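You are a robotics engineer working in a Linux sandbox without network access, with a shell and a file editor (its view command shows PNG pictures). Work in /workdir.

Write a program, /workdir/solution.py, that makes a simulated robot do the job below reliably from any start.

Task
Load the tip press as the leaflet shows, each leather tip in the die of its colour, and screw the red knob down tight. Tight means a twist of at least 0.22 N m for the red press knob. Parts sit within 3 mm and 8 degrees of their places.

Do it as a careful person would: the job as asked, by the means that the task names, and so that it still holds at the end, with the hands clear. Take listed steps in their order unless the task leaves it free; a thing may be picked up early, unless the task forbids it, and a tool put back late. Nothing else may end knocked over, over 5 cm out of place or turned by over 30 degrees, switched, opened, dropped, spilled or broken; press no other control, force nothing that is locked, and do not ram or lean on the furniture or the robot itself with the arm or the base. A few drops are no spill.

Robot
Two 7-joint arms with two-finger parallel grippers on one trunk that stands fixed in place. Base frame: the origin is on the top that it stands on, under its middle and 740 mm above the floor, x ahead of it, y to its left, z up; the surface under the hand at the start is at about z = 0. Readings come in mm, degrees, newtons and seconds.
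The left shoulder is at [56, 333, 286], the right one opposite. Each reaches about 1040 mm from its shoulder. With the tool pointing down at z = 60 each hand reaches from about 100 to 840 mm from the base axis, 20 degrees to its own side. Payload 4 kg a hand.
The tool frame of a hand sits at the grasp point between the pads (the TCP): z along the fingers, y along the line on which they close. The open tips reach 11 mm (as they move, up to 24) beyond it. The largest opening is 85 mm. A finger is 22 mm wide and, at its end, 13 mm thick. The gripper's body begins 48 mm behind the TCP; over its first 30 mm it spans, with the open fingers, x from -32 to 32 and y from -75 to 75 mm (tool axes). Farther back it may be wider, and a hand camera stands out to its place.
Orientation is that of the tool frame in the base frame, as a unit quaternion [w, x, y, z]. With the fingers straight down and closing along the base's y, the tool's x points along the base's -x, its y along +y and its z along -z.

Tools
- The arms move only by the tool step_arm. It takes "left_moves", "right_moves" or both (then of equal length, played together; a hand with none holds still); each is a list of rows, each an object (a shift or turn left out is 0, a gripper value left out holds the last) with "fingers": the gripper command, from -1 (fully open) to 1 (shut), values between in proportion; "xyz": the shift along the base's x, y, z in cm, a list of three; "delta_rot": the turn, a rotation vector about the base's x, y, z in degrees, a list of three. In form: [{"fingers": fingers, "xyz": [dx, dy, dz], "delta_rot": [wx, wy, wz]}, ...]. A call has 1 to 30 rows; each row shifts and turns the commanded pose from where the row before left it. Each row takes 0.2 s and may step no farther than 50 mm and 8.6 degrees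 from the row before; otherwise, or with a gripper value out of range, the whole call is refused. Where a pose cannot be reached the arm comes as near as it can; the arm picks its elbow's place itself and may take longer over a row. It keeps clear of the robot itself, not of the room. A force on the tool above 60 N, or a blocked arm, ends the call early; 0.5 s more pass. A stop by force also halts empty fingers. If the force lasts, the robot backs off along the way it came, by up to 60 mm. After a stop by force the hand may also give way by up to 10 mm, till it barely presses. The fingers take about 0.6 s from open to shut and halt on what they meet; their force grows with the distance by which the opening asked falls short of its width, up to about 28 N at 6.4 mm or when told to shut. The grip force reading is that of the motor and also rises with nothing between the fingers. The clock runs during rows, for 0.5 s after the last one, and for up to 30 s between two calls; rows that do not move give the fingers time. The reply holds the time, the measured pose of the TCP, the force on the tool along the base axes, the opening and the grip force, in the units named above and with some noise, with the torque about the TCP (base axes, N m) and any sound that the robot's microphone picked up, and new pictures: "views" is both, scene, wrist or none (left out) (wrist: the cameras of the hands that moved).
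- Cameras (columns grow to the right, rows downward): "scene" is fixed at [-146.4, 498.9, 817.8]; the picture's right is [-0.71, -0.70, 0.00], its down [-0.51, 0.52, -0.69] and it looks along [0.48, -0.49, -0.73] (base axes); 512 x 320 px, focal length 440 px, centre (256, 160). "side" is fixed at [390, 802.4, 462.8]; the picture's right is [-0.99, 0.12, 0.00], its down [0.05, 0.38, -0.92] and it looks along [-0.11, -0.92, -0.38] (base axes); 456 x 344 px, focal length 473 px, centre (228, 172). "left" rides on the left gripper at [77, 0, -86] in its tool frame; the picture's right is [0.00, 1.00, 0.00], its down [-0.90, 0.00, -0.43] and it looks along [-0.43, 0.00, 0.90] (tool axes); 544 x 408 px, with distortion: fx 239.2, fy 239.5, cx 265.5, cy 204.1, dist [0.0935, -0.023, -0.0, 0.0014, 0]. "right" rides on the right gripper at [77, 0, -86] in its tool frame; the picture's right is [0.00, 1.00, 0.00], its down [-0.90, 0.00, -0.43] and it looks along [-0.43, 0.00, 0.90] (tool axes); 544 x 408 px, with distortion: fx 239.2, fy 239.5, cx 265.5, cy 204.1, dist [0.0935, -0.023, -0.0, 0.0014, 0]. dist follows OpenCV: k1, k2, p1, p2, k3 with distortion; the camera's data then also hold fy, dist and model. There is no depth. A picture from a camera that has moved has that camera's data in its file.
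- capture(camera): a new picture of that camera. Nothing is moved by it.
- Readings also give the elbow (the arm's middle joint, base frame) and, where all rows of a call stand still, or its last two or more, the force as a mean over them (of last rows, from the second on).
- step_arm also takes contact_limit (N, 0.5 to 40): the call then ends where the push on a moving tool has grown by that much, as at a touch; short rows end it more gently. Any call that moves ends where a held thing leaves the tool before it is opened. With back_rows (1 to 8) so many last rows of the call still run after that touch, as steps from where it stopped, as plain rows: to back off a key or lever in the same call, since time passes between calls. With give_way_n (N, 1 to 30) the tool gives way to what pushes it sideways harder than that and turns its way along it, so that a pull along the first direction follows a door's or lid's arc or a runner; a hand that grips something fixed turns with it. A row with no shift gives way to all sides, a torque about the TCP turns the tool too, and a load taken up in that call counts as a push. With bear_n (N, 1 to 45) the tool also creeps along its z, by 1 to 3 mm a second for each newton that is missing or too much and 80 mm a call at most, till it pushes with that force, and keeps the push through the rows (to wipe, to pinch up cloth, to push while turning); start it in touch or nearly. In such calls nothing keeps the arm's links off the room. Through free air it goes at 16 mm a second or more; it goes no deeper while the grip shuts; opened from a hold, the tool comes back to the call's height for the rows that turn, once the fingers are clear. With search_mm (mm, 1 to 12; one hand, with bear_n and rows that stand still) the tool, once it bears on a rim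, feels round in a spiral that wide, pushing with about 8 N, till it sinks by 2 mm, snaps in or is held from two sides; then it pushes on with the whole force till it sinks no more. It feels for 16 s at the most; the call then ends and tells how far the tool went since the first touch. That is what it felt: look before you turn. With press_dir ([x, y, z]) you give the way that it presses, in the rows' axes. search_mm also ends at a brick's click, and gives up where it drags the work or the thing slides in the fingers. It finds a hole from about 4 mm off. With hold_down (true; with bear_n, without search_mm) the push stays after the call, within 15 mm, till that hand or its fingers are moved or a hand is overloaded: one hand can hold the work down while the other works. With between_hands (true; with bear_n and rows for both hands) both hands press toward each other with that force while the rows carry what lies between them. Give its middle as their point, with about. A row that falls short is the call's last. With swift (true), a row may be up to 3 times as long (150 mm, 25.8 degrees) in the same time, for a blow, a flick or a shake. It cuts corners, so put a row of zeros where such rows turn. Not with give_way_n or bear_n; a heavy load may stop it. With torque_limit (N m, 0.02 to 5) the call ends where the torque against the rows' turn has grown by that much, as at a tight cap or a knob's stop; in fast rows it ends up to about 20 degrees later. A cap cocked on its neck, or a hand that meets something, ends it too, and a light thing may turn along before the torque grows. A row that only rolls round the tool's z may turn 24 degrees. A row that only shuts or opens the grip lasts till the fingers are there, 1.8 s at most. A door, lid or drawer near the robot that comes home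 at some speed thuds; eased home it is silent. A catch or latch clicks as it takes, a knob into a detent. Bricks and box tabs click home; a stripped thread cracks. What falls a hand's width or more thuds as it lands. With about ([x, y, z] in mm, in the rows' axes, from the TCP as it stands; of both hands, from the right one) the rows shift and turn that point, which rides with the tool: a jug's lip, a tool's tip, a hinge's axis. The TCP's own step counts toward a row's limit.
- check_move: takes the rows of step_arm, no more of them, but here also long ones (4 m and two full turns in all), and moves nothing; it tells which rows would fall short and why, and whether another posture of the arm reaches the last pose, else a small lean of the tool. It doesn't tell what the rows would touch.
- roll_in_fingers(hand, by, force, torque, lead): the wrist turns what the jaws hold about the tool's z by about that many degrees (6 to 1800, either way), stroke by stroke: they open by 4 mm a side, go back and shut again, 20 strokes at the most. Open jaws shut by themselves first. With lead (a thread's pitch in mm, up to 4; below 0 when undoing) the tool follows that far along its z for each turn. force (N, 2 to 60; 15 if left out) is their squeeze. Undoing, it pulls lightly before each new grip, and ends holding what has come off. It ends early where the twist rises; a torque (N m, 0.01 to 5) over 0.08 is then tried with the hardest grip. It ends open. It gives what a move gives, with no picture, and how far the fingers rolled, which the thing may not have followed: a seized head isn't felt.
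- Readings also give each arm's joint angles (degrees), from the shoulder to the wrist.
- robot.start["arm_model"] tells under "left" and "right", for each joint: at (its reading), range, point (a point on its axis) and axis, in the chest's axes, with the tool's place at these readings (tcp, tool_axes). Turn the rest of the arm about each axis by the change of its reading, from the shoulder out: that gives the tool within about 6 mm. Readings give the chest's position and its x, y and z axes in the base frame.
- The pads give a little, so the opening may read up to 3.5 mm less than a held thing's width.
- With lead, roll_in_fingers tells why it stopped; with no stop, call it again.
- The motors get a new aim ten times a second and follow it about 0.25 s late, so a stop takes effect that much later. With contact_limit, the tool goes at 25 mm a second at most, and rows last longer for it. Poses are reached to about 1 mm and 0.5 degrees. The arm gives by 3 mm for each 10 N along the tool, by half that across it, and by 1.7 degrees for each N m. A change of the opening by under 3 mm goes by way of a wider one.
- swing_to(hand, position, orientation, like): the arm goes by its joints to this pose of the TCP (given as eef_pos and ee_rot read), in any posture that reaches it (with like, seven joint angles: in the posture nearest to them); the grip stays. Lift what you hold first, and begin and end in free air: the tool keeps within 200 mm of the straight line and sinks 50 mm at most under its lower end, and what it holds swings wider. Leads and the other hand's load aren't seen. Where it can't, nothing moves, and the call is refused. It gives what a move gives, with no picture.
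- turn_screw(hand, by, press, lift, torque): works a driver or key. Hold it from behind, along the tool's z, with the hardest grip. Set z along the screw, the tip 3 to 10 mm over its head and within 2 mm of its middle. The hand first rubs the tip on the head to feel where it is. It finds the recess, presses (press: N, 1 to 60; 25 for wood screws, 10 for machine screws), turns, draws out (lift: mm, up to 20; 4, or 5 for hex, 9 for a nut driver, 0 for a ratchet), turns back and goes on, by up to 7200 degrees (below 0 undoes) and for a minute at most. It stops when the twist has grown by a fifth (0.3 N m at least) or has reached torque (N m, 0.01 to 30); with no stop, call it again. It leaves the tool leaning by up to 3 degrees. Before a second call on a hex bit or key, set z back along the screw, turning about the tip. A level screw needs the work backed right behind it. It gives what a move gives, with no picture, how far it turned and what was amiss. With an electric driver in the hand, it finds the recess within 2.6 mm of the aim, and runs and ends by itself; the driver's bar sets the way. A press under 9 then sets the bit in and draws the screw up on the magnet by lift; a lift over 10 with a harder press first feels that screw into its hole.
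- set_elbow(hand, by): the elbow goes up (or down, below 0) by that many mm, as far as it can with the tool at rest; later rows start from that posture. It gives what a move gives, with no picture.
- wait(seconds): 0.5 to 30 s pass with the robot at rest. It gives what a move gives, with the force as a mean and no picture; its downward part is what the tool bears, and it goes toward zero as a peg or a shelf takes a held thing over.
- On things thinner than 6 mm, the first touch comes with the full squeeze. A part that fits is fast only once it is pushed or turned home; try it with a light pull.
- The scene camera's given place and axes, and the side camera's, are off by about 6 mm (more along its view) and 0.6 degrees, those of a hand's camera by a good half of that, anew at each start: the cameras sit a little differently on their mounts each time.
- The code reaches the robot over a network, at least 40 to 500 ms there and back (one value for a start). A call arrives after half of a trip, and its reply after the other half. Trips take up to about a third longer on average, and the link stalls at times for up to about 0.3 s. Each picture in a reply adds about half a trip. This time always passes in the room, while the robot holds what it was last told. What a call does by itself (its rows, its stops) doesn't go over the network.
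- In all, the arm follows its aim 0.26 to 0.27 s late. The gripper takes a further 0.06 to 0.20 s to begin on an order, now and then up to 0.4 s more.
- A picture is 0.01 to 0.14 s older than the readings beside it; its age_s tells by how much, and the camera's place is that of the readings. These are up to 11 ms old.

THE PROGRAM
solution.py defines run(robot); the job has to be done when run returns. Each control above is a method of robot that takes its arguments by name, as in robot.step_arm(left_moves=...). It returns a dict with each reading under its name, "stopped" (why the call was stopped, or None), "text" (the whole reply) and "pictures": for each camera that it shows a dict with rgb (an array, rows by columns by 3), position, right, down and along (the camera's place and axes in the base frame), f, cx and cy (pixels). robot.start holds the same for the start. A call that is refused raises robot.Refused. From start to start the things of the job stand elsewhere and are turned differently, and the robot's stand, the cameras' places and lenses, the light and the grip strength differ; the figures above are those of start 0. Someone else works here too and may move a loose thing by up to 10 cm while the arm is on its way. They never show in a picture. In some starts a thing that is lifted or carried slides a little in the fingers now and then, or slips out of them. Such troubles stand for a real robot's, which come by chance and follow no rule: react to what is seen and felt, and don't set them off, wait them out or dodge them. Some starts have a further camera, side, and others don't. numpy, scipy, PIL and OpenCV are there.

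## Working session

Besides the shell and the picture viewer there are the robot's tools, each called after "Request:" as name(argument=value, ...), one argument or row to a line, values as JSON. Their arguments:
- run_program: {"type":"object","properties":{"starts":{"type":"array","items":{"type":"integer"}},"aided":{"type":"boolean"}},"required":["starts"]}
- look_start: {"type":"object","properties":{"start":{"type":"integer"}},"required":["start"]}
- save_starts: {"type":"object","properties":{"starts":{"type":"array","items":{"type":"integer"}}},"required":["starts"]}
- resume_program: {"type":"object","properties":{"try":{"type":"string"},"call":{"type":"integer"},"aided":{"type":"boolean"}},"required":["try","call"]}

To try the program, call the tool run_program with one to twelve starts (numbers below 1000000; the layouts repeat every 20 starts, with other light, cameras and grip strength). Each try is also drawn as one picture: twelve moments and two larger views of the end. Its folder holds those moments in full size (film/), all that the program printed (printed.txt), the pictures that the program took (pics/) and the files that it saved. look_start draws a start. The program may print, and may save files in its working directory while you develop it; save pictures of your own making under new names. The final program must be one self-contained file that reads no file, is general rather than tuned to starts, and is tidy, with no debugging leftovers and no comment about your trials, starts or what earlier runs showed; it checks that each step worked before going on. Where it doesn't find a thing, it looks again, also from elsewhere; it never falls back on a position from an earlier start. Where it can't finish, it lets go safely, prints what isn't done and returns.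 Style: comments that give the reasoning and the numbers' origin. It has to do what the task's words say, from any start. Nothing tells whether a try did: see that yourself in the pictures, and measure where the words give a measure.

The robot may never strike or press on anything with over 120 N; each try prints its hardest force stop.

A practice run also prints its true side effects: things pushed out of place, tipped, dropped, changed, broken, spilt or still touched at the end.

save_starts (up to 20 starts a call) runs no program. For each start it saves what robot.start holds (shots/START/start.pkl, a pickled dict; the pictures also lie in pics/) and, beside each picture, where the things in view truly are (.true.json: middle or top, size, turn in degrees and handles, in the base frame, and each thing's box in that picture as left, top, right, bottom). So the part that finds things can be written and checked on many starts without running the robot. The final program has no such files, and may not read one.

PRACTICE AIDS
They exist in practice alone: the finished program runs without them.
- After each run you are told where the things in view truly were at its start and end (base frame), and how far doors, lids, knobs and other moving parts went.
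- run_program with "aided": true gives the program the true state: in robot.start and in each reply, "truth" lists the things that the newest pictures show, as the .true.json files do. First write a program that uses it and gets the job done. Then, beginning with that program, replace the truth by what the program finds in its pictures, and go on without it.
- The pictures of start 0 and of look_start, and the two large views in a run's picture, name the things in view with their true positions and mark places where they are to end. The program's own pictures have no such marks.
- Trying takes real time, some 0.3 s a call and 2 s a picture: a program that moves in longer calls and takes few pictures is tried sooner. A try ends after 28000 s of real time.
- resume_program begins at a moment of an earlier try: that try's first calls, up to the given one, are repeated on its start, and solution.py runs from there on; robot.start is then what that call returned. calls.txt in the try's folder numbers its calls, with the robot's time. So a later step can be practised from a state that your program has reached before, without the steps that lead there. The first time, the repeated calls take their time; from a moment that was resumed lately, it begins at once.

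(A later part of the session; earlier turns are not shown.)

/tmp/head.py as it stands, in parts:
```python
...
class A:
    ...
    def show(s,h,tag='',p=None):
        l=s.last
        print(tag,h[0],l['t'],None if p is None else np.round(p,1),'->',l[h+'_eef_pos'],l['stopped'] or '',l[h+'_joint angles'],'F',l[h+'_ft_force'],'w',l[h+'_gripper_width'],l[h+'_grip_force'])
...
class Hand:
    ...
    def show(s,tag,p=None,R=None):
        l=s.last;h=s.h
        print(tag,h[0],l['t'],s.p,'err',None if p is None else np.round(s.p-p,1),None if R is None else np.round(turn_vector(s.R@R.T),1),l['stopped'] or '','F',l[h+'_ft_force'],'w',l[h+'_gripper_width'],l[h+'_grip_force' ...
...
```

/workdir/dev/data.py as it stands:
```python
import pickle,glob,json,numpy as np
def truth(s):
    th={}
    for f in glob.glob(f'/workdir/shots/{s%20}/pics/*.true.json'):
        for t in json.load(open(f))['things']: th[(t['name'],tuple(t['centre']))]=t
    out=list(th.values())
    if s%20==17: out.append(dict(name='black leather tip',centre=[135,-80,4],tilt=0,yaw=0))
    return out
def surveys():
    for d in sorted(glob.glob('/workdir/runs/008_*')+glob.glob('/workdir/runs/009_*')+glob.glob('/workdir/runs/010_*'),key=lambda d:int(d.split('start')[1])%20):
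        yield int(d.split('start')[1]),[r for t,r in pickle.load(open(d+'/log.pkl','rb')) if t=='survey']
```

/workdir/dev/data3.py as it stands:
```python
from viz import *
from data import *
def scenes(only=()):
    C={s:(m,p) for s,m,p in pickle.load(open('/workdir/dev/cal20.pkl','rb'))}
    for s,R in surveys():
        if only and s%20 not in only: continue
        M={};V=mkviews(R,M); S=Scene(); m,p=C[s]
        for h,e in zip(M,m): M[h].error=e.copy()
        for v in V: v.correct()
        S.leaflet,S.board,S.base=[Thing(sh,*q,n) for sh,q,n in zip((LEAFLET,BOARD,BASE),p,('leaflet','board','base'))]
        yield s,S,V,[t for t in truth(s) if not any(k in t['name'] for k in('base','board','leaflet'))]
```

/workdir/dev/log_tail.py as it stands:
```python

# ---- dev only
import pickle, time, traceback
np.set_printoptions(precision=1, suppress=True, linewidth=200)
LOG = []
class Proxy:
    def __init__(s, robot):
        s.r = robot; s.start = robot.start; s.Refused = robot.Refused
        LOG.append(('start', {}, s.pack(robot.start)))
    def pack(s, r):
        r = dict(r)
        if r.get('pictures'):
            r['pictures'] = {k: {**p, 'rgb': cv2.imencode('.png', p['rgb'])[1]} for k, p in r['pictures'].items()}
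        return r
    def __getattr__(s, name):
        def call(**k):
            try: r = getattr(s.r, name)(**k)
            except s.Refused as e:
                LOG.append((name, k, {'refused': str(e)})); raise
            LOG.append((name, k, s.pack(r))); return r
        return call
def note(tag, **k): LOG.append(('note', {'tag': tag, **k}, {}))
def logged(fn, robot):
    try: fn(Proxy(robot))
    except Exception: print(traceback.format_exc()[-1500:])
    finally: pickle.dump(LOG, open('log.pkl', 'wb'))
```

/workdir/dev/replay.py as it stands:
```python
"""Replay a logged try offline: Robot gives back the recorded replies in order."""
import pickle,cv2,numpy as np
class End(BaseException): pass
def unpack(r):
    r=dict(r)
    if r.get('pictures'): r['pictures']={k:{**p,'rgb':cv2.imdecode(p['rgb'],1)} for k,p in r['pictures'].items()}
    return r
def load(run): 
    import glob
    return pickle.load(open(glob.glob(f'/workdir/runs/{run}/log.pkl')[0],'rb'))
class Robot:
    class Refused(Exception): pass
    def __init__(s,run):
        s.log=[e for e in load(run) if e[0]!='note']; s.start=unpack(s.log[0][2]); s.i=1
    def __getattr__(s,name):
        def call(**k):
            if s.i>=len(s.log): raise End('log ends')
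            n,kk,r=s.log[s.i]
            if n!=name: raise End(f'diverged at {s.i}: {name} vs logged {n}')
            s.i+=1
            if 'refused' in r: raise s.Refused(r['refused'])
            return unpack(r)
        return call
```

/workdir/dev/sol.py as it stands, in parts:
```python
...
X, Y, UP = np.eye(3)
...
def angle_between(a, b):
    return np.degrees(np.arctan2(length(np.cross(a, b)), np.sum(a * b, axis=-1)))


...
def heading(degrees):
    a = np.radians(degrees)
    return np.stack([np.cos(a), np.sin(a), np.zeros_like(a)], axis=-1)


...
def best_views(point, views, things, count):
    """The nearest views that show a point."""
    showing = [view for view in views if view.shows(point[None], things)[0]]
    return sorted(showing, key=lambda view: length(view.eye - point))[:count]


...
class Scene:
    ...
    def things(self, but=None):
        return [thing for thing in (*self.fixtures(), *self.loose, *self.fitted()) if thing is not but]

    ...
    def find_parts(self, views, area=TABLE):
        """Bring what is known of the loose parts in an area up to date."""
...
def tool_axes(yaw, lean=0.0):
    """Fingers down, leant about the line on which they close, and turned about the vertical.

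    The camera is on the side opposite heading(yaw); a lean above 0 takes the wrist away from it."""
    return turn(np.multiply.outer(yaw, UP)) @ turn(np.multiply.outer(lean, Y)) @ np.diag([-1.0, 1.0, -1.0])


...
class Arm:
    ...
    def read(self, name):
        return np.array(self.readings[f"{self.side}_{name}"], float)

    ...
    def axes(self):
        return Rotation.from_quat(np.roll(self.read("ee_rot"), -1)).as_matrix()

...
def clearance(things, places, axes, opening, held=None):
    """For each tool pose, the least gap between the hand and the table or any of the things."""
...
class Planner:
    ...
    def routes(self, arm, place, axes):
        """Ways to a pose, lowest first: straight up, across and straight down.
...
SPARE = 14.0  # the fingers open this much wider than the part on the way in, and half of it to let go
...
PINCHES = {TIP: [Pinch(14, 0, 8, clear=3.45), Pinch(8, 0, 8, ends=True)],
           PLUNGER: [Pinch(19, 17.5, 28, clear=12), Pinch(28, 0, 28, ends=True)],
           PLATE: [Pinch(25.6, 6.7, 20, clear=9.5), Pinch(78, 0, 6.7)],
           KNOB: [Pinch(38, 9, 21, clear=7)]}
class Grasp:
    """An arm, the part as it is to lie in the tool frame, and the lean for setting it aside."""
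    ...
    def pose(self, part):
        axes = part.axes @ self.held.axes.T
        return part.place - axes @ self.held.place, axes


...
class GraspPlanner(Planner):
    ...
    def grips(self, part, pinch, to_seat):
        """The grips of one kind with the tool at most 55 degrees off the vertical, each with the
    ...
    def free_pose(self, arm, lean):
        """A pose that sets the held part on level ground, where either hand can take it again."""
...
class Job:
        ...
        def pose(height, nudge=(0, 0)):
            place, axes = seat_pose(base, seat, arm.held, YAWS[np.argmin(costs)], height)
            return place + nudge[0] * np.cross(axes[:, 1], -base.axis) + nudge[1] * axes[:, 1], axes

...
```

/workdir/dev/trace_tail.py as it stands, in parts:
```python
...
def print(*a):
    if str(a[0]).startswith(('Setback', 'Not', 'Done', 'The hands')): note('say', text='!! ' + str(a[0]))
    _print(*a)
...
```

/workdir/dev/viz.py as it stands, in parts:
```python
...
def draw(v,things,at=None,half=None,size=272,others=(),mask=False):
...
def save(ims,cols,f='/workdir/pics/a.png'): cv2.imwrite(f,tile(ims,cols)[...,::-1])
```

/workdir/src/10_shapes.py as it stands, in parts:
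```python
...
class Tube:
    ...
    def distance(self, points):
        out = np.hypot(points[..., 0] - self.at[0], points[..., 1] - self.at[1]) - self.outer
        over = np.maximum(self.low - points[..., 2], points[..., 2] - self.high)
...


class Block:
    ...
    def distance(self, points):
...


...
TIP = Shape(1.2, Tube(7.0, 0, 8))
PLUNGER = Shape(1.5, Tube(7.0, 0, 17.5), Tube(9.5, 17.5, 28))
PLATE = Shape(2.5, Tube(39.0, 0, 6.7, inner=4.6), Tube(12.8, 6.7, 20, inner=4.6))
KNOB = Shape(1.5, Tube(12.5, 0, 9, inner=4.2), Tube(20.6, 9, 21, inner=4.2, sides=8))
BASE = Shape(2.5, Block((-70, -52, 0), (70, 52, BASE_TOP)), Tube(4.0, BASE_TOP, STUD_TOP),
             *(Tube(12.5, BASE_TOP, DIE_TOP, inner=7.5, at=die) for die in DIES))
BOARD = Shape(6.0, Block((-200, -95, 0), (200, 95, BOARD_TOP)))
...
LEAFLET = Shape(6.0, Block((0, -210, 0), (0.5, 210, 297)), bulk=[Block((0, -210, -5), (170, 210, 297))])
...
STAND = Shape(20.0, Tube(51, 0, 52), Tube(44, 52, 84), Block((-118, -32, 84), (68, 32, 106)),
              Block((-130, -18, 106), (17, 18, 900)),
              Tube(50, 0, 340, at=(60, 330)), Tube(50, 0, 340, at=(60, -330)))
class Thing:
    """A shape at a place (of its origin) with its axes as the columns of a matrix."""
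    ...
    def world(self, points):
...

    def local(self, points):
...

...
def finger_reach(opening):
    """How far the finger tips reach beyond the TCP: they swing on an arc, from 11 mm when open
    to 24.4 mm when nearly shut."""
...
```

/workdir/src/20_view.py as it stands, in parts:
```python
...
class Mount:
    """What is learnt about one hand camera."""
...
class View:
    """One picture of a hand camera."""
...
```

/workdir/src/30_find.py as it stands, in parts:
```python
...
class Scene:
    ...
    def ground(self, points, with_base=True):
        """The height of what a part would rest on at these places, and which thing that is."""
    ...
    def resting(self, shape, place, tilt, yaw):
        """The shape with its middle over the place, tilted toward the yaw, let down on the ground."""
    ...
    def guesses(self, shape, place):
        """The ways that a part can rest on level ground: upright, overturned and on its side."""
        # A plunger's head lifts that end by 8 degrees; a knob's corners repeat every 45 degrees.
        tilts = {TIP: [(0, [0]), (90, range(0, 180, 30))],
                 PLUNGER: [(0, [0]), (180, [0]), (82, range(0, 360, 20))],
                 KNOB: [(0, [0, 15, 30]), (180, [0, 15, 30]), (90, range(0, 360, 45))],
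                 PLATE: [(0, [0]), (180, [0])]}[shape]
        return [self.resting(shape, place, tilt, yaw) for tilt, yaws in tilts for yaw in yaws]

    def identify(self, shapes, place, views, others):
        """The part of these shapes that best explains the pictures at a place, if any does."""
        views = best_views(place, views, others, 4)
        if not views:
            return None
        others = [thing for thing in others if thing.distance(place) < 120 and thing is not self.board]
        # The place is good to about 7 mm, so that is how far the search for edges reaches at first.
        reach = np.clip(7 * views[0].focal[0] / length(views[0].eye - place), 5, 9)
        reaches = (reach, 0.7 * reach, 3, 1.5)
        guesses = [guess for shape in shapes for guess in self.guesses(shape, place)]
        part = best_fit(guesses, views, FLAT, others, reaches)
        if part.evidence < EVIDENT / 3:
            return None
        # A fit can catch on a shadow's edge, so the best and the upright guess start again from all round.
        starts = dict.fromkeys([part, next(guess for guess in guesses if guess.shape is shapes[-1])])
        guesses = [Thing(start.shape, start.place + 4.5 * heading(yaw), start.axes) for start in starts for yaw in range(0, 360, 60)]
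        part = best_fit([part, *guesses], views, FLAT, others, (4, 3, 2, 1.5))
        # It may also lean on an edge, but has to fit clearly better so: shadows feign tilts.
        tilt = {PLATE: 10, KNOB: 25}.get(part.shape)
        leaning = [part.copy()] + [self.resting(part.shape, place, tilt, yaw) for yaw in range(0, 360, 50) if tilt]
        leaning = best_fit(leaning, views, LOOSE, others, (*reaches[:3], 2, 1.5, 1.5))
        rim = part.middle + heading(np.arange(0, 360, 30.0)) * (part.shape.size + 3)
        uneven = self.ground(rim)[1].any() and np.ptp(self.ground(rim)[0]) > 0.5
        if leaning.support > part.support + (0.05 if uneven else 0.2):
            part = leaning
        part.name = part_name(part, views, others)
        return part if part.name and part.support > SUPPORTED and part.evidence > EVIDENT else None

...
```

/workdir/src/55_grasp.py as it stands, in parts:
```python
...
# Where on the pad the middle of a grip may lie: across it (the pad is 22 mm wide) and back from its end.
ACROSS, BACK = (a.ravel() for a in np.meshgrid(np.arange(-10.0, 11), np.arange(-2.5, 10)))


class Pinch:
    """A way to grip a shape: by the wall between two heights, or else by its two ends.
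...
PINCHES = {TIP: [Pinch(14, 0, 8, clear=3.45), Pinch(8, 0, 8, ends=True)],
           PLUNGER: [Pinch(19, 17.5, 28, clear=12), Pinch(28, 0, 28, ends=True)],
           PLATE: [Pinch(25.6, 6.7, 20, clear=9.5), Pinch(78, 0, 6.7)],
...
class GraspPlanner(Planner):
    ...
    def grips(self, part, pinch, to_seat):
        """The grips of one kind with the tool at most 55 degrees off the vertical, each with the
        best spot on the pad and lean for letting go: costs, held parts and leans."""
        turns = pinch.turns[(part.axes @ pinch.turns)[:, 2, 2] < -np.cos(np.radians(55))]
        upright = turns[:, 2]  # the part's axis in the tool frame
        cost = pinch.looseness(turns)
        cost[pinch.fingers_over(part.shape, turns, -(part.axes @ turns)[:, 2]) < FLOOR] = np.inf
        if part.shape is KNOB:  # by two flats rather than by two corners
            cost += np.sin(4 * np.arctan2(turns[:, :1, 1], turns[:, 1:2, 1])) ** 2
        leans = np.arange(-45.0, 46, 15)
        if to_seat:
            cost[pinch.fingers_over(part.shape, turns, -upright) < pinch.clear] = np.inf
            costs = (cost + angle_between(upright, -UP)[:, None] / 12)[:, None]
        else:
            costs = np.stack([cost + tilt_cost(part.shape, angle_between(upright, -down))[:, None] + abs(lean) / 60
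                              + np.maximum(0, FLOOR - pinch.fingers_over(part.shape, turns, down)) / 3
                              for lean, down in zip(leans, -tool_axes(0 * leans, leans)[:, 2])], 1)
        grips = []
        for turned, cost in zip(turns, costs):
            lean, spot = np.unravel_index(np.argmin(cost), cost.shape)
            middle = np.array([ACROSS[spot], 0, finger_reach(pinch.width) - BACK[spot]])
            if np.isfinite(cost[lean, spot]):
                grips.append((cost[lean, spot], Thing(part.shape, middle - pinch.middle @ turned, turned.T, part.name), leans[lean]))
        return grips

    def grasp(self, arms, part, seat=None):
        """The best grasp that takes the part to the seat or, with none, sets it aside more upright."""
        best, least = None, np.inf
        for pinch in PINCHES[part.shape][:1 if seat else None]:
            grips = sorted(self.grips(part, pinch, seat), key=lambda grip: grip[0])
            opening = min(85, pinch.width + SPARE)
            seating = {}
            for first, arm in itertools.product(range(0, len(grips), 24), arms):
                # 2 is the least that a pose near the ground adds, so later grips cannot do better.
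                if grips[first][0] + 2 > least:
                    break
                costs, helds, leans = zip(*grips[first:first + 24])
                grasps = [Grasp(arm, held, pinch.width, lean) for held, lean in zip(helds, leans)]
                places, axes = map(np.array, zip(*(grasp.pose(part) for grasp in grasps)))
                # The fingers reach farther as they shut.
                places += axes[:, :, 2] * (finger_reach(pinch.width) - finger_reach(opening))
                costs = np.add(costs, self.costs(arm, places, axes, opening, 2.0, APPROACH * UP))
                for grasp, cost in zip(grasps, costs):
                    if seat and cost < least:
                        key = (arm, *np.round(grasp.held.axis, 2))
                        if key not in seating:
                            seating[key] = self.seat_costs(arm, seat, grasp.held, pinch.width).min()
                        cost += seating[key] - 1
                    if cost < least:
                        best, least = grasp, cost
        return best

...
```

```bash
_wrap(Job, 'seated', lambda r, J, s: (note('seated', seat=J.seats.index(s), base=_tp(J.scene.base), result=r), quiet('seated', s.name, r, 't', J.arms[0].readings['t'])))
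_wrap(Job, 'set_aside', lambda r, J, a, l: say('set aside', J.scene.loose[0].name, J.scene.loose[0].middle, 'lean', l, 'tilt', round(angle_between(J.scene.loose[0].axis, UP))))
_wrap(Job, 'measure_knob', lambda r, J, v: quiet('knob rise', round(r[1], 1), round(r[0].support, 2)))
_run, _print = run, print
def print(*a):
    if str(a[0]).startswith(('Setback', 'Not', 'Done', 'The hands')): note('say', text='!! ' + str(a[0]))
    _print(*a)
def run(robot): logged(_run, robot)
EOF
cat > dev/show.py <<'EOF'
import sys,pickle
L=pickle.load(open(f'/workdir/runs/{sys.argv[1]}/log.pkl','rb')); i=0
for n,k,r in L:
    if n=='note':
        if k['tag']=='say': print(i,k['text'])
    elif n!='start': i+=1
EOF
./build.sh dev/log_tail.py dev/trace_tail.py; python3 -c "import ast;ast.parse(open('/workdir/solution.py').read())"; cd dev; cat > t20.py <<'EOF'
from data3 import *
from replay import Robot
import time,sys
np.set_printoptions(precision=1,suppress=True,linewidth=200)
R=Robot('013_start42')
for s,S,V,T in scenes([int(a) for a in sys.argv[1:]]):
    J=Job(R); J.scene=S; J.planner=GraspPlanner(S); S.find_parts(V); seats=S.seats(V); o=f'{s%20}: '
    for seat in seats:
        c=[p for p in S.loose if p.name==seat.name]
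        if not c: o+=' | none'; continue
        part=c[0]; t0=time.time(); tilt=angle_between(part.axis,UP)
        g=tilt_cost(part.shape,tilt)<3.5 and J.planner.grasp(J.arms,part,seat); how=''
        if not g:
            g=J.planner.grasp(J.arms,part); how=f' ASIDE tilt{tilt:.0f}'
            if g:
                g.arm.held=g.held; g.arm.readings[g.arm.side+'_gripper_width']=g.width; pl,ax=J.planner.free_pose(g.arm,g.lean); h=g.arm.holding(pl,ax); g.arm.held=None
                how+=f' w{g.width} picklean{angle_between(g.pose(part)[1][:,2],-UP):.0f} lean{g.lean} -> {h.middle} tilt{angle_between(h.axis,UP):.0f}'
        o+=f' | {part.name[:3]}'+(f' {g.arm.side[0]} {angle_between(g.held.axis,-UP):.0f}' if g else f' NONE {part.middle}')+how+(f' t{time.time()-t0:.0f}' if time.time()-t0>3 else '')
        S.loose.remove(part); S.filled.append(seat)
    print(o,flush=True)
EOF
export OMP_NUM_THREADS=1 OPENBLAS_NUM_THREADS=1; (python3 t20.py 0 1 2 3 4 5 6 7 8 9 > o1.txt 2>&1 & python3 t20.py 10 11 12 13 14 15 16 17 18 19 > o2.txt 2>&1; wait); cat o1.txt o2.txt
```

```text
0:  | bro r 0 | blu r 0 | bla NONE [220.6  -3.3   9.7] ASIDE tilt5 | plu l 0 | plu r 0 | plu l 0 | pla r 0 | kno l 0
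1:  | bro r 0 | blu r 0 | bla r 0 | plu l 0 | plu l 0 | plu l 0 | pla r 0 | kno l 0
2:  | bro r 0 | blu l 0 | bla r 0 | plu l 0 | plu l 0 | plu r 45 ASIDE tilt82 w19 picklean37 lean45.0 -> [ 340.  -220.    22.6] tilt0 | pla l 0 | kno l 0
3:  | bro l 0 | blu r 0 | bla l 0 | plu l 0 | plu l 0 | plu l 0 | pla l 15 | kno r 0
4:  | bro r 0 | blu l 15 | bla r 0 | plu l 0 | plu l 0 | plu l 0 | pla r 0 | kno l 0
5:  | bro r 15 | blu r 15 | bla r 0 | plu l 15 | plu r 15 | plu r 0 | pla l 15 | kno r 0
6:  | bro NONE [314.4 249.7   7. ] ASIDE tilt90 | blu r 0 | bla l 15 | plu r 30 ASIDE tilt82 w19 picklean52 lean-30.0 -> [ 360. -300.   14.] tilt0 | plu r 0 | plu r 0 | pla l 0 | kno r 0
7:  | bro l 15 | blu r 0 | bla r 0 | plu r 0 | plu r 0 | plu r 0 | pla l 0 | kno l 0
8:  | bro l 15 | blu l 15 | bla l 0 | plu r 0 | plu l 0 | plu l 0 | pla r 0 | kno l 0
9:  | bro l 0 | blu r 0 | bla l 0 | plu l 0 | plu l 0 | plu l 0 | pla r 0 | kno l 0
10:  | bro r 0 | blu r 0 | bla r 0 | plu l 0 | plu r 60 ASIDE tilt82 w19 picklean22 lean45.0 -> [320.   40.   23.9] tilt15 | plu l 0 | pla r 0 | kno l 30
11:  | bro r 0 | blu r 0 | bla l 0 | plu r 0 | plu l 0 | plu NONE [452.4  34.8  13.9] ASIDE tilt180 | pla l 0 | kno r 0
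12:  | bro l 0 | blu l 0 | bla r 0 | plu l 0 | plu l 0 | plu l 0 | pla r 0 | kno l 0
13:  | bro r 0 | blu l 0 | bla r 0 | plu l 0 | plu r 0 | plu l 0 | pla l 0 | kno l 0
14:  | bro l 0 | blu r 0 | bla r 30 | plu r 0 | plu r 0 | plu r 60 ASIDE tilt82 w19 picklean22 lean45.0 -> [240.  100.   23.4] tilt15 | pla r 0 | kno l 0
15:  | bro l 0 | blu r 0 | bla r 0 | plu l 0 | plu l 0 | plu l 0 | pla l 0 | kno l 0
16:  | bro l 0 | blu NONE [229.2 -82.3   9.9] ASIDE tilt5 | bla r 0 | plu r 0 | plu l 0 | plu l 0 | pla l 0 | kno r 0
17:  | bro r 0 | blu r 0 | bla l 0 | plu l 0 | plu l 0 | plu l 0 | pla r 0 | kno l 0
18:  | bro r 0 | blu r 15 | bla r 0 | plu r 15 | plu r 0 | plu l 0 | pla l 0 | kno l 0
19:  | bro r 0 | blu r 15 | bla l 0 | plu r 90 ASIDE tilt82 w28 picklean8 lean0.0 -> [ 400.  -300.     9.5] tilt90 | plu r 0 | none | pla r 0 | kno l 0
```

```bash
cd /workdir/dev && cat > t21.py <<'EOF'
from data3 import *
from replay import Robot
np.set_printoptions(precision=1,suppress=True,linewidth=200)
R=Robot('013_start42'); ims=[]
for s,S,V,T in scenes([6,11]):
    J=Job(R); J.scene=S; J.planner=GraspPlanner(S); S.find_parts(V)
    part=[p for p in S.loose if angle_between(p.axis,UP)>85][0]
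    print(s,part.name,part.middle,'axis',part.axis,'leaflet local',S.leaflet.local(part.middle*[1,1,0]),S.leaflet.axes[:,0],[(t.name,round(float(t.distance(part.middle)))) for t in S.things(part) if t.distance(part.middle)<70])
    for pinch in PINCHES[part.shape]:
        G=J.planner.grips(part,pinch,None); print(len(G))
        if not G: continue
        P,A=map(np.array,zip(*(Grasp(None,h,0,0).pose(part) for c,h,l in G)))
        for t in [None]+S.things():
            g=clearance([t] if t else [],P,A,pinch.width+SPARE)
            if g.min()<2: print('   ',t and t.name,np.percentile(g,[0,50,90,100]))
    ims+=[draw(v,[part],part.middle,80,400) for v in best_views(part.middle,V,S.things(part),2)]
save(ims,4)
EOF
python3 t21.py
```

```text
26 brown tip [314.4 249.7   7. ] axis [-0.1  1.   0. ] leaflet local [-60.5 225.6 -39.3] [ 0.9  0.  -0.5] [('board', 10), ('plunger', 69)]
14
    board [-4.2  0.5  2.9  2.9]
    base [-6.8  3.7  4.1  4.3]
14
     [0.8 3.4 3.8 3.9]
    leaflet [-30.9   3.4   3.8   3.9]
    board [-4.2 -3.8 -3.6 -3.6]
11 plunger [452.4  34.8  13.9] axis [ 0.  0. -1.] leaflet local [-12.1 -54.3 -11.4] [ 0.9 -0.1 -0.5] [('leaflet', 19), ('board', 40)]
168
    leaflet [-92.9 -29.2  -2.9   4.2]
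    board [0.8 4.1 4.8 4.8]
    base [-11.4   4.1   4.8   4.8]
0
```

View /workdir/pics/a.png

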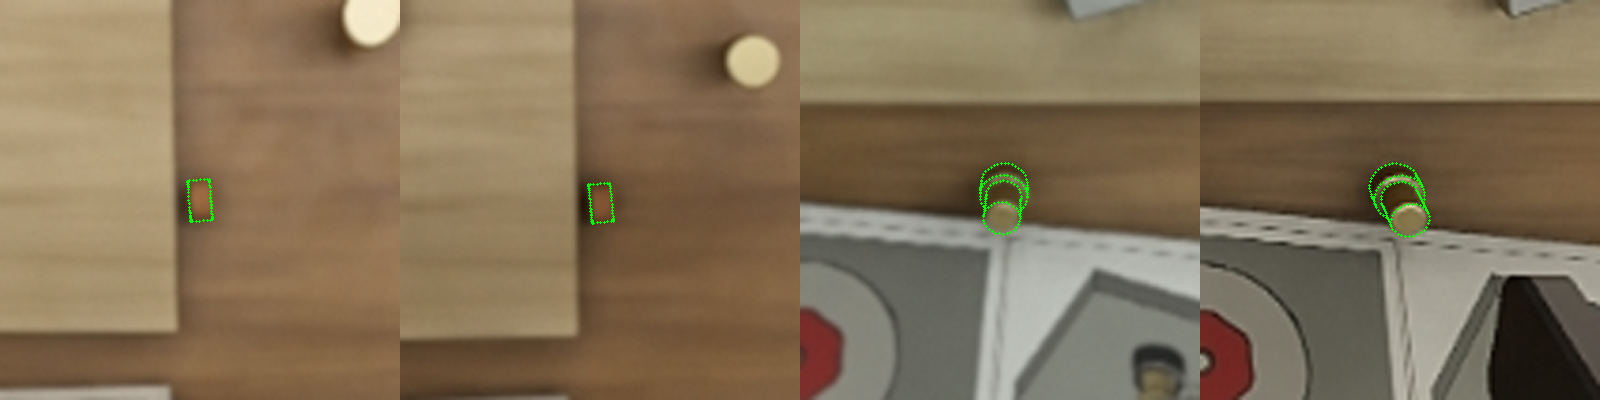

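```bash
cd /workdir && python3 - <<'EOF'
p='src/55_grasp.py'; s=open(p).read()
s=s.replace('''np.arange(-2.5, 10)))
''','''np.arange(-2.5, 10)))
# The best spot may be blocked by a neighbour, so each of these zones of the pad gets its chance.
ZONES = [across & back for across in (ACROSS < -6, abs(ACROSS) <= 6, ACROSS > 6) for back in (BACK < 1, BACK > 1)]
''')
s=s.replace('''        for turned, cost in zip(turns, costs):
            lean, spot = np.unravel_index(np.argmin(cost), cost.shape)
            middle = np.array([ACROSS[spot], 0, finger_reach(pinch.width) - BACK[spot]])
            if np.isfinite(cost[lean, spot]):
''','''        for (turned, cost), zone in itertools.product(zip(turns, costs), ZONES):
            lean, spot = np.unravel_index(np.argmin(np.where(zone, cost, np.inf)), cost.shape)
            middle = np.array([ACROSS[spot], 0, finger_reach(pinch.width) - BACK[spot]])
            if zone[spot] and np.isfinite(cost[lean, spot]):
''')
s=s.replace('''each with the
        best spot on the pad and lean for letting go: costs, held parts and leans."""''','''each with the
        best spots on the pad and lean for letting go, as (cost, held part, lean)."""''')
s=s.replace("key = (arm, *np.round(grasp.held.axis, 2))","key = (arm, *np.round([*grasp.held.axis, *grasp.held.place], 1))")
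s=s.replace("Pinch(19, 17.5, 28, clear=12), ","Pinch(19, 17.5, 28, clear=12), Pinch(14, 0, 9), ")
open(p,'w').write(s)
p='src/30_find.py'; s=open(p).read()
s=s.replace('''        return [self.resting(shape, place, tilt, yaw) for tilt, yaws in tilts for yaw in yaws]
''','''        guesses = [self.resting(shape, place, tilt, yaw) for tilt, yaws in tilts for yaw in yaws]
        # Next to an edge, it may be on either side of it.
        steps = self.ground(place + 9 * heading(np.arange(0, 360, 45.0)))[0] - self.ground(place)[0]
        step = steps[np.argmax(np.abs(steps))]
        return guesses + [Thing(shape, guess.place + step * UP, guess.axes) for guess in guesses if abs(step) > 3]
''')
s=s.replace('''        if leaning.support > part.support + (0.05 if uneven else 0.2):
''','''        points = leaning.world(leaning.shape.points)
        sunk = np.percentile(self.ground(points)[0] - points[:, 2], 90) > 2
        if leaning.support > part.support + (0.05 if uneven else 0.2) and not sunk:
''')
open(p,'w').write(s)
EOF
./build.sh dev/log_tail.py dev/trace_tail.py; cd dev; export OMP_NUM_THREADS=1 OPENBLAS_NUM_THREADS=1; (python3 t20.py 0 6 10 19 > o1.txt 2>&1 & python3 t20.py 11 14 16 > o2.txt 2>&1; wait); cat o1.txt o2.txt
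```

```text
0:  | bro r 0 | blu r 0 | bla l 0 | plu l 0 | plu r 0 | plu l 0 | pla r 0 | kno l 0
6:  | bro l 45 ASIDE tilt90 w14 picklean45 lean15.0 -> [ 280.  -100.    16.9] tilt30 | blu r 0 | bla l 15 | plu r 30 ASIDE tilt82 w19 picklean52 lean-30.0 -> [ 360. -300.   14.] tilt0 | plu r 0 | plu r 0 | pla l 0 | kno r 0
10:  | bro r 0 | blu r 0 | bla r 0 | plu l 0 | plu r 60 ASIDE tilt82 w19 picklean22 lean45.0 -> [320.   40.   23.9] tilt15 | plu l 0 | pla r 0 | kno l 30
19:  | bro r 0 | blu r 15 | bla l 0 | plu r 90 ASIDE tilt82 w28 picklean8 lean0.0 -> [ 400.  -300.     9.5] tilt90 | plu r 0 | none | pla r 0 | kno l 0
11:  | bro l 0 | blu r 0 | bla l 0 | plu r 0 | plu l 0 | plu l 135 ASIDE tilt180 w14 picklean45 lean45.0 -> [160.  -60.    9.5] tilt90 | pla l 0 | kno r 0
14:  | bro l 0 | blu r 0 | bla r 30 | plu r 0 | plu r 0 | plu r 60 ASIDE tilt82 w19 picklean22 lean45.0 -> [240.  100.   23.4] tilt15 | pla r 0 | kno l 0
16:  | bro l 0 | blu l 0 | bla r 0 | plu r 0 | plu l 0 | plu l 0 | pla l 0 | kno r 0
```

Request:
run_program(
  starts=[1],
  aided=true,
)

```text
start 1: the program ran to its end; ended at 512 s after 327 calls; force stops 6, the hardest at 68 N; side effects: tp black is still touched; picture: runs/014_start1/film.png
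truly, at the start (base frame, mm): tip press base middle [260.0, -54.0, 52.0], turned 57.0 degrees; blue leather tip middle [135.0, 166.0, 4.0], turned -154.0 degrees; brass plunger middle [397.0, -2.0, 23.0], turned 118.0 degrees; brown leather tip middle [315.0, 59.0, 13.0], turned 14.0 degrees; brass plunger middle [432.0, -147.0, 14.0], turned 178.0 degrees; black leather tip middle [431.0, -71.0, 4.0], turned -135.0 degrees; brass plunger middle [410.0, 209.0, 14.0], turned -124.0 degrees; pressure plate middle [421.0, -306.0, 10.0], turned 42.0 degrees; red press knob middle [237.0, -256.0, 20.0], turned -143.0 degrees; tip press leaflet middle [568.0, 43.0, 133.0], turned -88.0 degrees; tip press board middle [318.0, -60.0, 5.0], turned -90.0 degrees
truly, at the end (base frame, mm): tip press base middle [264.0, -56.0, 52.0], turned 57.0 degrees; blue leather tip middle [341.0, -179.0, 13.0], turned -26.0 degrees; brass plunger middle [400.0, -3.0, 23.0], turned 118.0 degrees; brown leather tip middle [337.0, 62.0, 13.0], turned 108.0 degrees; brass plunger middle [432.0, -147.0, 14.0], turned 178.0 degrees; black leather tip middle [288.0, -41.0, 162.0], turned 76.0 degrees; brass plunger middle [410.0, 209.0, 14.0], turned -124.0 degrees; pressure plate middle [421.0, -306.0, 10.0], turned 42.0 degrees; red press knob middle [240.0, -257.0, 20.0], turned -143.0 degrees; tip press board middle [321.0, -61.0, 5.0], turned -90.0 degrees; tip press leaflet middle [568.0, 43.0, 133.0], turned -88.0 degrees
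Setback: the brown tip does not go in.
Setback: the left hand did not get to [323.  70.  84.]: stopped in row 23 (left hand): the held thing left the tool; the commanded pose is now the measured one.
Setback: the blue tip does not go in.
set aside blue tip [ 339.7 -180.4   25.3] lean 30 tilt 3
Setback: the black tip does not go in.
Setback: the right hand did not get to [171.  53.  75.]: no way there is free.
Setback: the right hand did not get to [173.  63.  75.]: no way there is free.
Setback: the right hand did not get to [154.  72.  75.]: no way there is free.
Setback: the right hand did not get to [323. 187.  75.]: no way there is free.
Setback: the right hand did not get to [331. 193.  75.]: no way there is free.
Setback: the right hand did not get to [307. 197.  75.]: no way there is free.
Setback: the right hand did not get to [309. 207.  75.]: no way there is free.
The hands could not be cleared: the right hand did not get to [333. 203.  75.]: no way there is free.
Not done: black tip, plunger, plunger, plunger, plate, knob still to be put in, and the knob is not tight.
```

```bash
cd /workdir/dev && python3 show.py 014_start1 | cut -c1-170 | head -60; python3 - <<'EOF'
import pickle,numpy as np
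L=[e for e in pickle.load(open('/workdir/runs/014_start1/log.pkl','rb')) if e[0] not in('note','start')]
for i,(n,k,r) in enumerate(L,1):
    if r.get('stopped') and 'contact' not in r['stopped']: print(i,n,r['stopped'][:150])
EOF
```

```text
54 survey base [259.7 -53.8  50.9] 0.7 ['plate', 'blue tip', 'knob', 'plunger', 'brown tip', 'black tip', 'plunger', 'plunger']
58 located brown tip [315.7  59.5  12.9] tilt 0 0.87
67 picked left held [ 6.6  0.  27.6] lam 0 w 13.9 sup 0.93
69   held shift [ 2.4  0.2 -5.7] turn [  0. -25.   0.] 0.93
69   base shift [ 1.   0.1 -0.2] -0.05 0.63
71   held shift [-0.  -0.1 -0. ] turn [ 0.  -0.1  0. ] 0.77
71   base shift [ 0.  -0.1 -0.1] 0.02 0.82
77   push from [-0.4  0.7 15.1] to [-0.3  0.6 15.2] F [0.  0.2 1. ] stopped in row 3 (left hand): the force 
83   push from [-0.8  0.7 15.1] to [-0.9  0.7 15.1] F [1.2 0.7 1.1] stopped in row 3 (left hand): the force 
89   push from [-0.5 -1.3 13.6] to [-0.1 -1.9 15.1] F [ 0.8 -0.1  4.4] stopped in row 3 (left hand): the force 
95   push from [ 0.  -0.7 13.6] to [ 0.4 -0.8 15.2] F [ 0.1 -0.4  4.5] stopped in row 2 (left hand): the force 
101   push from [-1.2 -1.5 13.5] to [-0.4 -1.9 14.9] F [1.5 0.5 4.6] stopped in row 3 (left hand): the force 
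107   push from [ 0.  -0.4 14.9] to [ 0.4 -0.6 15.3] F [1.4 0.2 1.6] stopped in row 3 (left hand): the force 
113   push from [ 0.7 -3.  13.5] to [ 0.7 -2.9 14.4] F [ 0.4 -0.4  3.5] stopped in row 2 (left hand): the force 
119   push from [-1.1  0.6 14.9] to [-0.7  0.5 15.3] F [1.  0.5 3.1] stopped in row 3 (left hand): the force 
125   push from [ 0.9 -2.3 12.8] to [ 0.9 -2.4 13.5] F [ 1.6 -0.4  3.8] stopped in row 2 (left hand): the force 
126 !! Setback: the brown tip does not go in.
129   held shift [1.5 0.1 0. ] turn [ 0.  -0.1  0. ] 0.76
130 !! Setback: the left hand did not get to [323.  70.  84.]: stopped in row 23 (left hand): the held thing left the tool; the commanded pose is now the measured one.
137   base shift [ 2.9 -2.5 -0. ] -0.22 0.71
137 seated brown tip True t 250.1
141 located blue tip [135.4 166.8   4. ] tilt 0 0.85
156 picked right held [ 7.3  0.  27.9] lam 0 w 13.8 sup 0.85
158   held shift [ 2.3  0.4 -5.6] turn [  0.  -27.4   0. ] 0.95
158   base shift [-0.9 -0.6 -0.2] -0.19 0.63
160   held shift [-0.2 -0.1 -0. ] turn [ 0. -0.  0.] 0.87
160   base shift [ 0.3  0.4 -0.2] -0.26 0.69
167   push from [ 3.1  4.1 38.8] to [13.5 16.1 21.7] F [0.1 0.4 0.2] stopped in row 7 (right hand): the force
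173   push from [13.4 14.8 21.8] to [13.8 14.7 21.7] F [ 0.5 -0.7  0.3] stopped in row 4 (right hand): the force
180   push from [14.8 16.8 21.6] to [14.9 16.6 21.4] F [-0.1 -0.9  0. ] stopped in row 2 (right hand): the force
186   push from [13.8 16.3 21. ] to [14.2 16.4 20.8] F [-1.4 -2.5  0.3] stopped in row 4 (right hand): the force
192   push from [15.8 15.5 20.8] to [16.  15.3 20.7] F [ 0.6 -1.6  1. ] stopped in row 3 (right hand): the force
198   push from [13.9 14.3 20.7] to [14.3 14.3 20.4] F [-2.  -3.9  1. ] stopped in row 4 (right hand): the force
204   push from [16.8 17.7 20.4] to [16.9 17.5 20.5] F [-0.3 -0.4 -0.2] stopped in row 5 (right hand): the force
210   push from [14.  13.2 20.4] to [14.8 13.3 20.4] F [-1.6 -1.9  1. ] stopped in row 5 (right hand): the force
216   push from [18.8 18.4 20.2] to [18.9 18.5 20.3] F [-0.5 -1.6  0.3] stopped in row 6 (right hand): the force
217 !! Setback: the blue tip does not go in.
220   held shift [-0.2 -0.2 -0. ] turn [ 0. -0.  0.] 0.83
224   push from [0.  0.6 9.7] to [-0.2 -0.4 -0.8] F [0.1 0.9 0.8] None
226 set aside blue tip [ 339.7 -180.4   25.3] lean 30 tilt 3
233   base shift [0.2 0.9 0.1] 0.12 0.78
233 seated blue tip True t 400.0
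237 located black tip [431.1 -70.6   4. ] tilt 0 0.81
248 picked right held [-0.6  0.  28.1] lam 0 w 14.0 sup 0.81
250   held shift [ 2.2  0.3 -4.7] turn [  0.  -29.9   0. ] 0.95
250   base shift [-0.5 -0.4 -0. ] 0.06 0.8
252   held shift [-0.  -0.1 -0. ] turn [0. 0. 0.] 0.49
252   base shift [ 0.3  0.1 -0.1] -0.14 0.73
258   push from [ 1.4  1.8 16.1] to [ 1.8  1.8 16.4] F [0.2 0.4 0.9] stopped in row 3 (right hand): the force
264   push from [ 0.1  3.1 15.6] to [ 0.3  3.6 16. ] F [ 1.7 -1.   2.3] stopped in row 2 (right hand): the force
270   push from [ 1.8  4.4 15.7] to [ 1.9  4.3 16. ] F [ 0.6 -3.6  2.2] stopped in row 3 (right hand): the force
276   push from [ 0.2  4.4 15.8] to [ 0.3  4.5 16.2] F [ 0.9 -1.4  4.9] stopped in row 3 (right hand): the force
282   push from [ 0.9  2.5 15.8] to [ 2.2  2.7 16.1] F [ 0.5 -0.4  2.8] stopped in row 2 (right hand): the force
288   push from [-0.3  2.6 15.8] to [ 0.1  2.4 16.2] F [-0.7 -0.8  3.3] stopped in row 2 (right hand): the force
294   push from [ 3.3  4.1 15.9] to [ 3.1  4.1 16.1] F [-0.6 -0.3  4.8] stopped in row 3 (right hand): the force
300   push from [-0.7  3.  15.5] to [ 0.2  3.7 16. ] F [-1.1 -1.   3.4] stopped in row 3 (right hand): the force
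306   push from [ 5.7  6.2 15.8] to [ 5.6  5.9 16.2] F [-2.1 -1.6  5.1] stopped in row 3 (right hand): the force
307 !! Setback: the black tip does not go in.
310   held shift [ 0.1  0.1 -0. ] turn [ 0. -0.  0.] 0.81
310 !! Setback: the right hand did not get to [171.  53.  75.]: no way there is free.
76 step_arm stopped in row 2 (left hand): the force on the tool passed its limit at 64 N (the readings are from after the stop); the commanded pose is now the mea
77 step_arm stopped in row 3 (left hand): the force on the tool changed by as much as was asked; the commanded pose now lies on the row's line, as far along as th
82 step_arm stopped in row 2 (left hand): the force on the tool passed its limit at 68 N (the readings are from after the stop); the commanded pose is now the mea
83 step_arm stopped in row 3 (left hand): the force on the tool changed by as much as was asked; the commanded pose now lies on the row's line, as far along as th
89 step_arm stopped in row 3 (left hand): the force on the tool passed its limit at 61 N (the readings are from after the stop); the commanded pose is now the mea
95 step_arm stopped in row 2 (left hand): the force on the tool changed by as much as was asked; the commanded pose now lies on the row's line, as far along as th
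101 step_arm stopped in row 3 (left hand): the force on the tool passed its limit at 61 N (the readings are from after the stop); the commanded pose is now the mea
106 step_arm stopped in row 2 (left hand): the force on the tool passed its limit at 64 N (the readings are from after the stop); the commanded pose is now the mea
107 step_arm stopped in row 3 (left hand): the force on the tool changed by as much as was asked; the commanded pose now lies on the row's line, as far along as th
113 step_arm stopped in row 2 (left hand): the force on the tool changed by as much as was asked; the commanded pose now lies on the row's line, as far along as th
118 step_arm stopped in row 2 (left hand): the force on the tool passed its limit at 62 N (the readings are from after the stop); the commanded pose is now the mea
119 step_arm stopped in row 3 (left hand): the force on the tool changed by as much as was asked; the commanded pose now lies on the row's line, as far along as th
125 step_arm stopped in row 2 (left hand): the force on the tool changed by as much as was asked; the commanded pose now lies on the row's line, as far along as th
130 step_arm stopped in row 23 (left hand): the held thing left the tool; the commanded pose is now the measured one
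167 step_arm stopped in row 7 (right hand): the force on the tool changed by as much as was asked; the commanded pose now lies on the row's line, as far along as t
173 step_arm stopped in row 4 (right hand): the force on the tool changed by as much as was asked; the commanded pose now lies on the row's line, as far along as t
180 step_arm stopped in row 2 (right hand): the force on the tool changed by as much as was asked; the commanded pose now lies on the row's line, as far along as t
186 step_arm stopped in row 4 (right hand): the force on the tool changed by as much as was asked; the commanded pose now lies on the row's line, as far along as t
192 step_arm stopped in row 3 (right hand): the force on the tool changed by as much as was asked; the commanded pose now lies on the row's line, as far along as t
198 step_arm stopped in row 4 (right hand): the force on the tool changed by as much as was asked; the commanded pose now lies on the row's line, as far along as t
204 step_arm stopped in row 5 (right hand): the force on the tool changed by as much as was asked; the commanded pose now lies on the row's line, as far along as t
210 step_arm stopped in row 5 (right hand): the force on the tool changed by as much as was asked; the commanded pose now lies on the row's line, as far along as t
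216 step_arm stopped in row 6 (right hand): the force on the tool changed by as much as was asked; the commanded pose now lies on the row's line, as far along as t
258 step_arm stopped in row 3 (right hand): the force on the tool changed by as much as was asked; the commanded pose now lies on the row's line, as far along as t
264 step_arm stopped in row 2 (right hand): the force on the tool changed by as much as was asked; the commanded pose now lies on the row's line, as far along as t
270 step_arm stopped in row 3 (right hand): the force on the tool changed by as much as was asked; the commanded pose now lies on the row's line, as far along as t
276 step_arm stopped in row 3 (right hand): the force on the tool changed by as much as was asked; the commanded pose now lies on the row's line, as far along as t
282 step_arm stopped in row 2 (right hand): the force on the tool changed by as much as was asked; the commanded pose now lies on the row's line, as far along as t
288 step_arm stopped in row 2 (right hand): the force on the tool changed by as much as was asked; the commanded pose now lies on the row's line, as far along as t
294 step_arm stopped in row 3 (right hand): the force on the tool changed by as much as was asked; the commanded pose now lies on the row's line, as far along as t
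300 step_arm stopped in row 3 (right hand): the force on the tool changed by as much as was asked; the commanded pose now lies on the row's line, as far along as t
306 step_arm stopped in row 3 (right hand): the force on the tool changed by as much as was asked; the commanded pose now lies on the row's line, as far along as t
```

View /workdir/runs/014_start1/film.png

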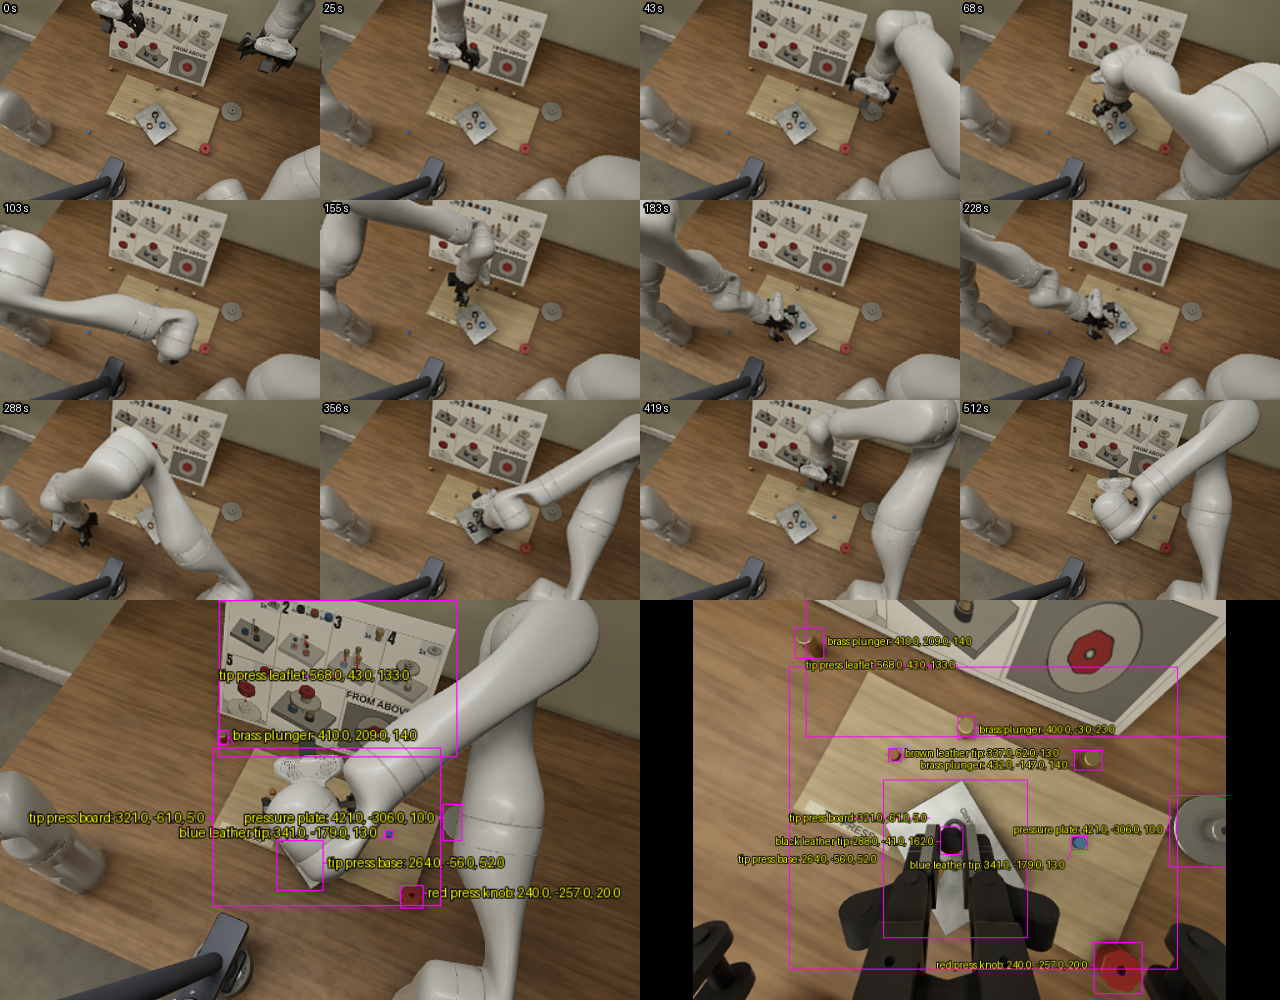

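```bash
cd /workdir/dev && cat > data5.py <<'EOF'
from viz import *
from replay import *
SHAPES={'tip':TIP,'plunger':PLUNGER,'plate':PLATE,'knob':KNOB,'base':BASE,'board':BOARD,'leaflet':LEAFLET,'':STAND}
def mk(t): return Thing(SHAPES[t[0].split(' ')[-1]],t[1],t[2],t[0])
def events(run):
    """yields (note, views so far (lazy), readings, survey things)"""
    M={'left':Mount(),'right':Mount()}; rd={}; caps=[]; things=None; i=0
    def V(j):
        h,r,w=caps[j]; v=View(unpack(r)['pictures'][h],M[h],w); v.side=h; v.truth=r.get('truth'); return v
    for n,k,r in load(run):
        rd.update(r); i+=n not in('note','start')
        if n=='capture': caps.append((k['camera'],r,rd[k['camera']+'_gripper_width']))
        if n=='note':
            if k['tag']=='survey':
                for m,(e,g,w) in zip(M.values(),k['mounts']): m.error,m.grey,m.wood=e,g,w
                things=[mk(t) for t in k['things']]
            k['call']=i
            yield k,V,rd,things
EOF
cat > t22.py <<'EOF'
from data5 import *
import sys
ims=[]
for k,V,rd,things in events(sys.argv[1]):
    if k['tag']=='held':
        v=V(-1)
        for t in(mk(k['before']),mk(k['after'])):
            t=Thing(t.shape,v.tool_place+v.tool_axes@t.place,v.tool_axes@t.axes); ims.append(draw(v,[t],t.middle,t.shape.size+10,260,mask=True))
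a=int(sys.argv[2]) if len(sys.argv)>2 else 0
save(ims[a:a+18],6)
EOF
python3 t22.py 014_start1
```

```text
(no output)
```

View /workdir/pics/a.png

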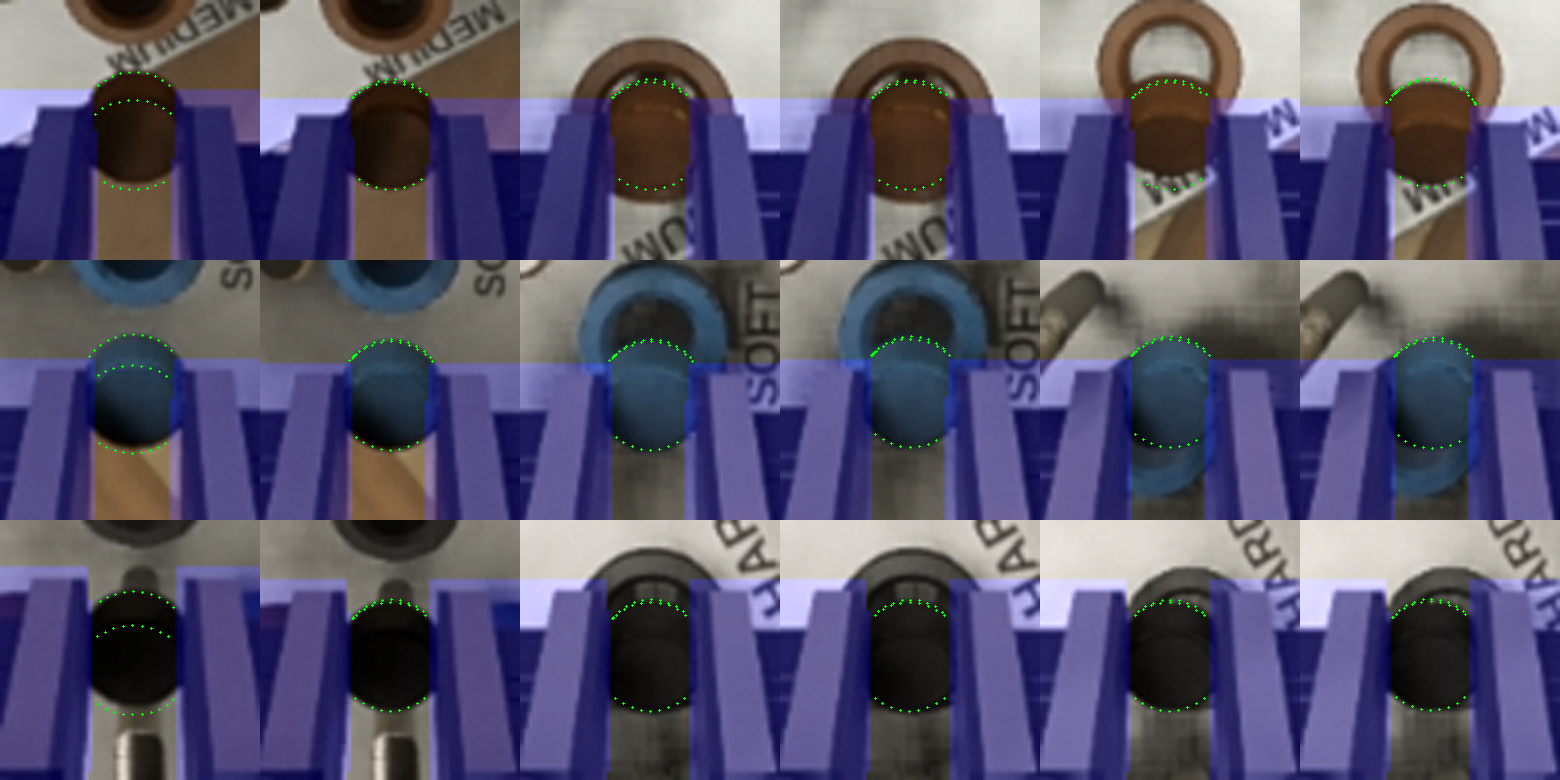

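```bash
cd /workdir/dev && cat > t23.py <<'EOF'
from data5 import *
np.set_printoptions(precision=1,suppress=True,linewidth=200)
for k,V,rd,things in events('014_start1'):
    if k['tag']=='held': held=mk(k['after']); RD=dict(rd)
R=Robot('014_start1'); J=Job(R); S=J.scene; S.leaflet,S.board,S.base=things[1:4]; arm=J.arms[1]; arm.readings.update(RD); arm.held=held
print(arm.place,arm.read('joint angles'),arm.opening)
place,axes=J.planner.free_pose(arm,30); place=place+45*UP; print(place)
T=S.things(); e=clearance(T,np.array([arm.place,place]),np.array([arm.axes,axes]),arm.opening,arm.held); print(e)
for P,A in J.planner.routes(arm,place,axes):
    g=clearance(T,P,A,arm.opening,arm.held); print(len(P),g[:14],g.min())
EOF
python3 t23.py | head -20
```

```text
[278.6 -45.2 182.8] [  13.5   59.3 -107.2  136.2  -98.9  -96.7   54.1] 14.0
[ 343.1 -192.8   83.3]
[30. 30.]
```

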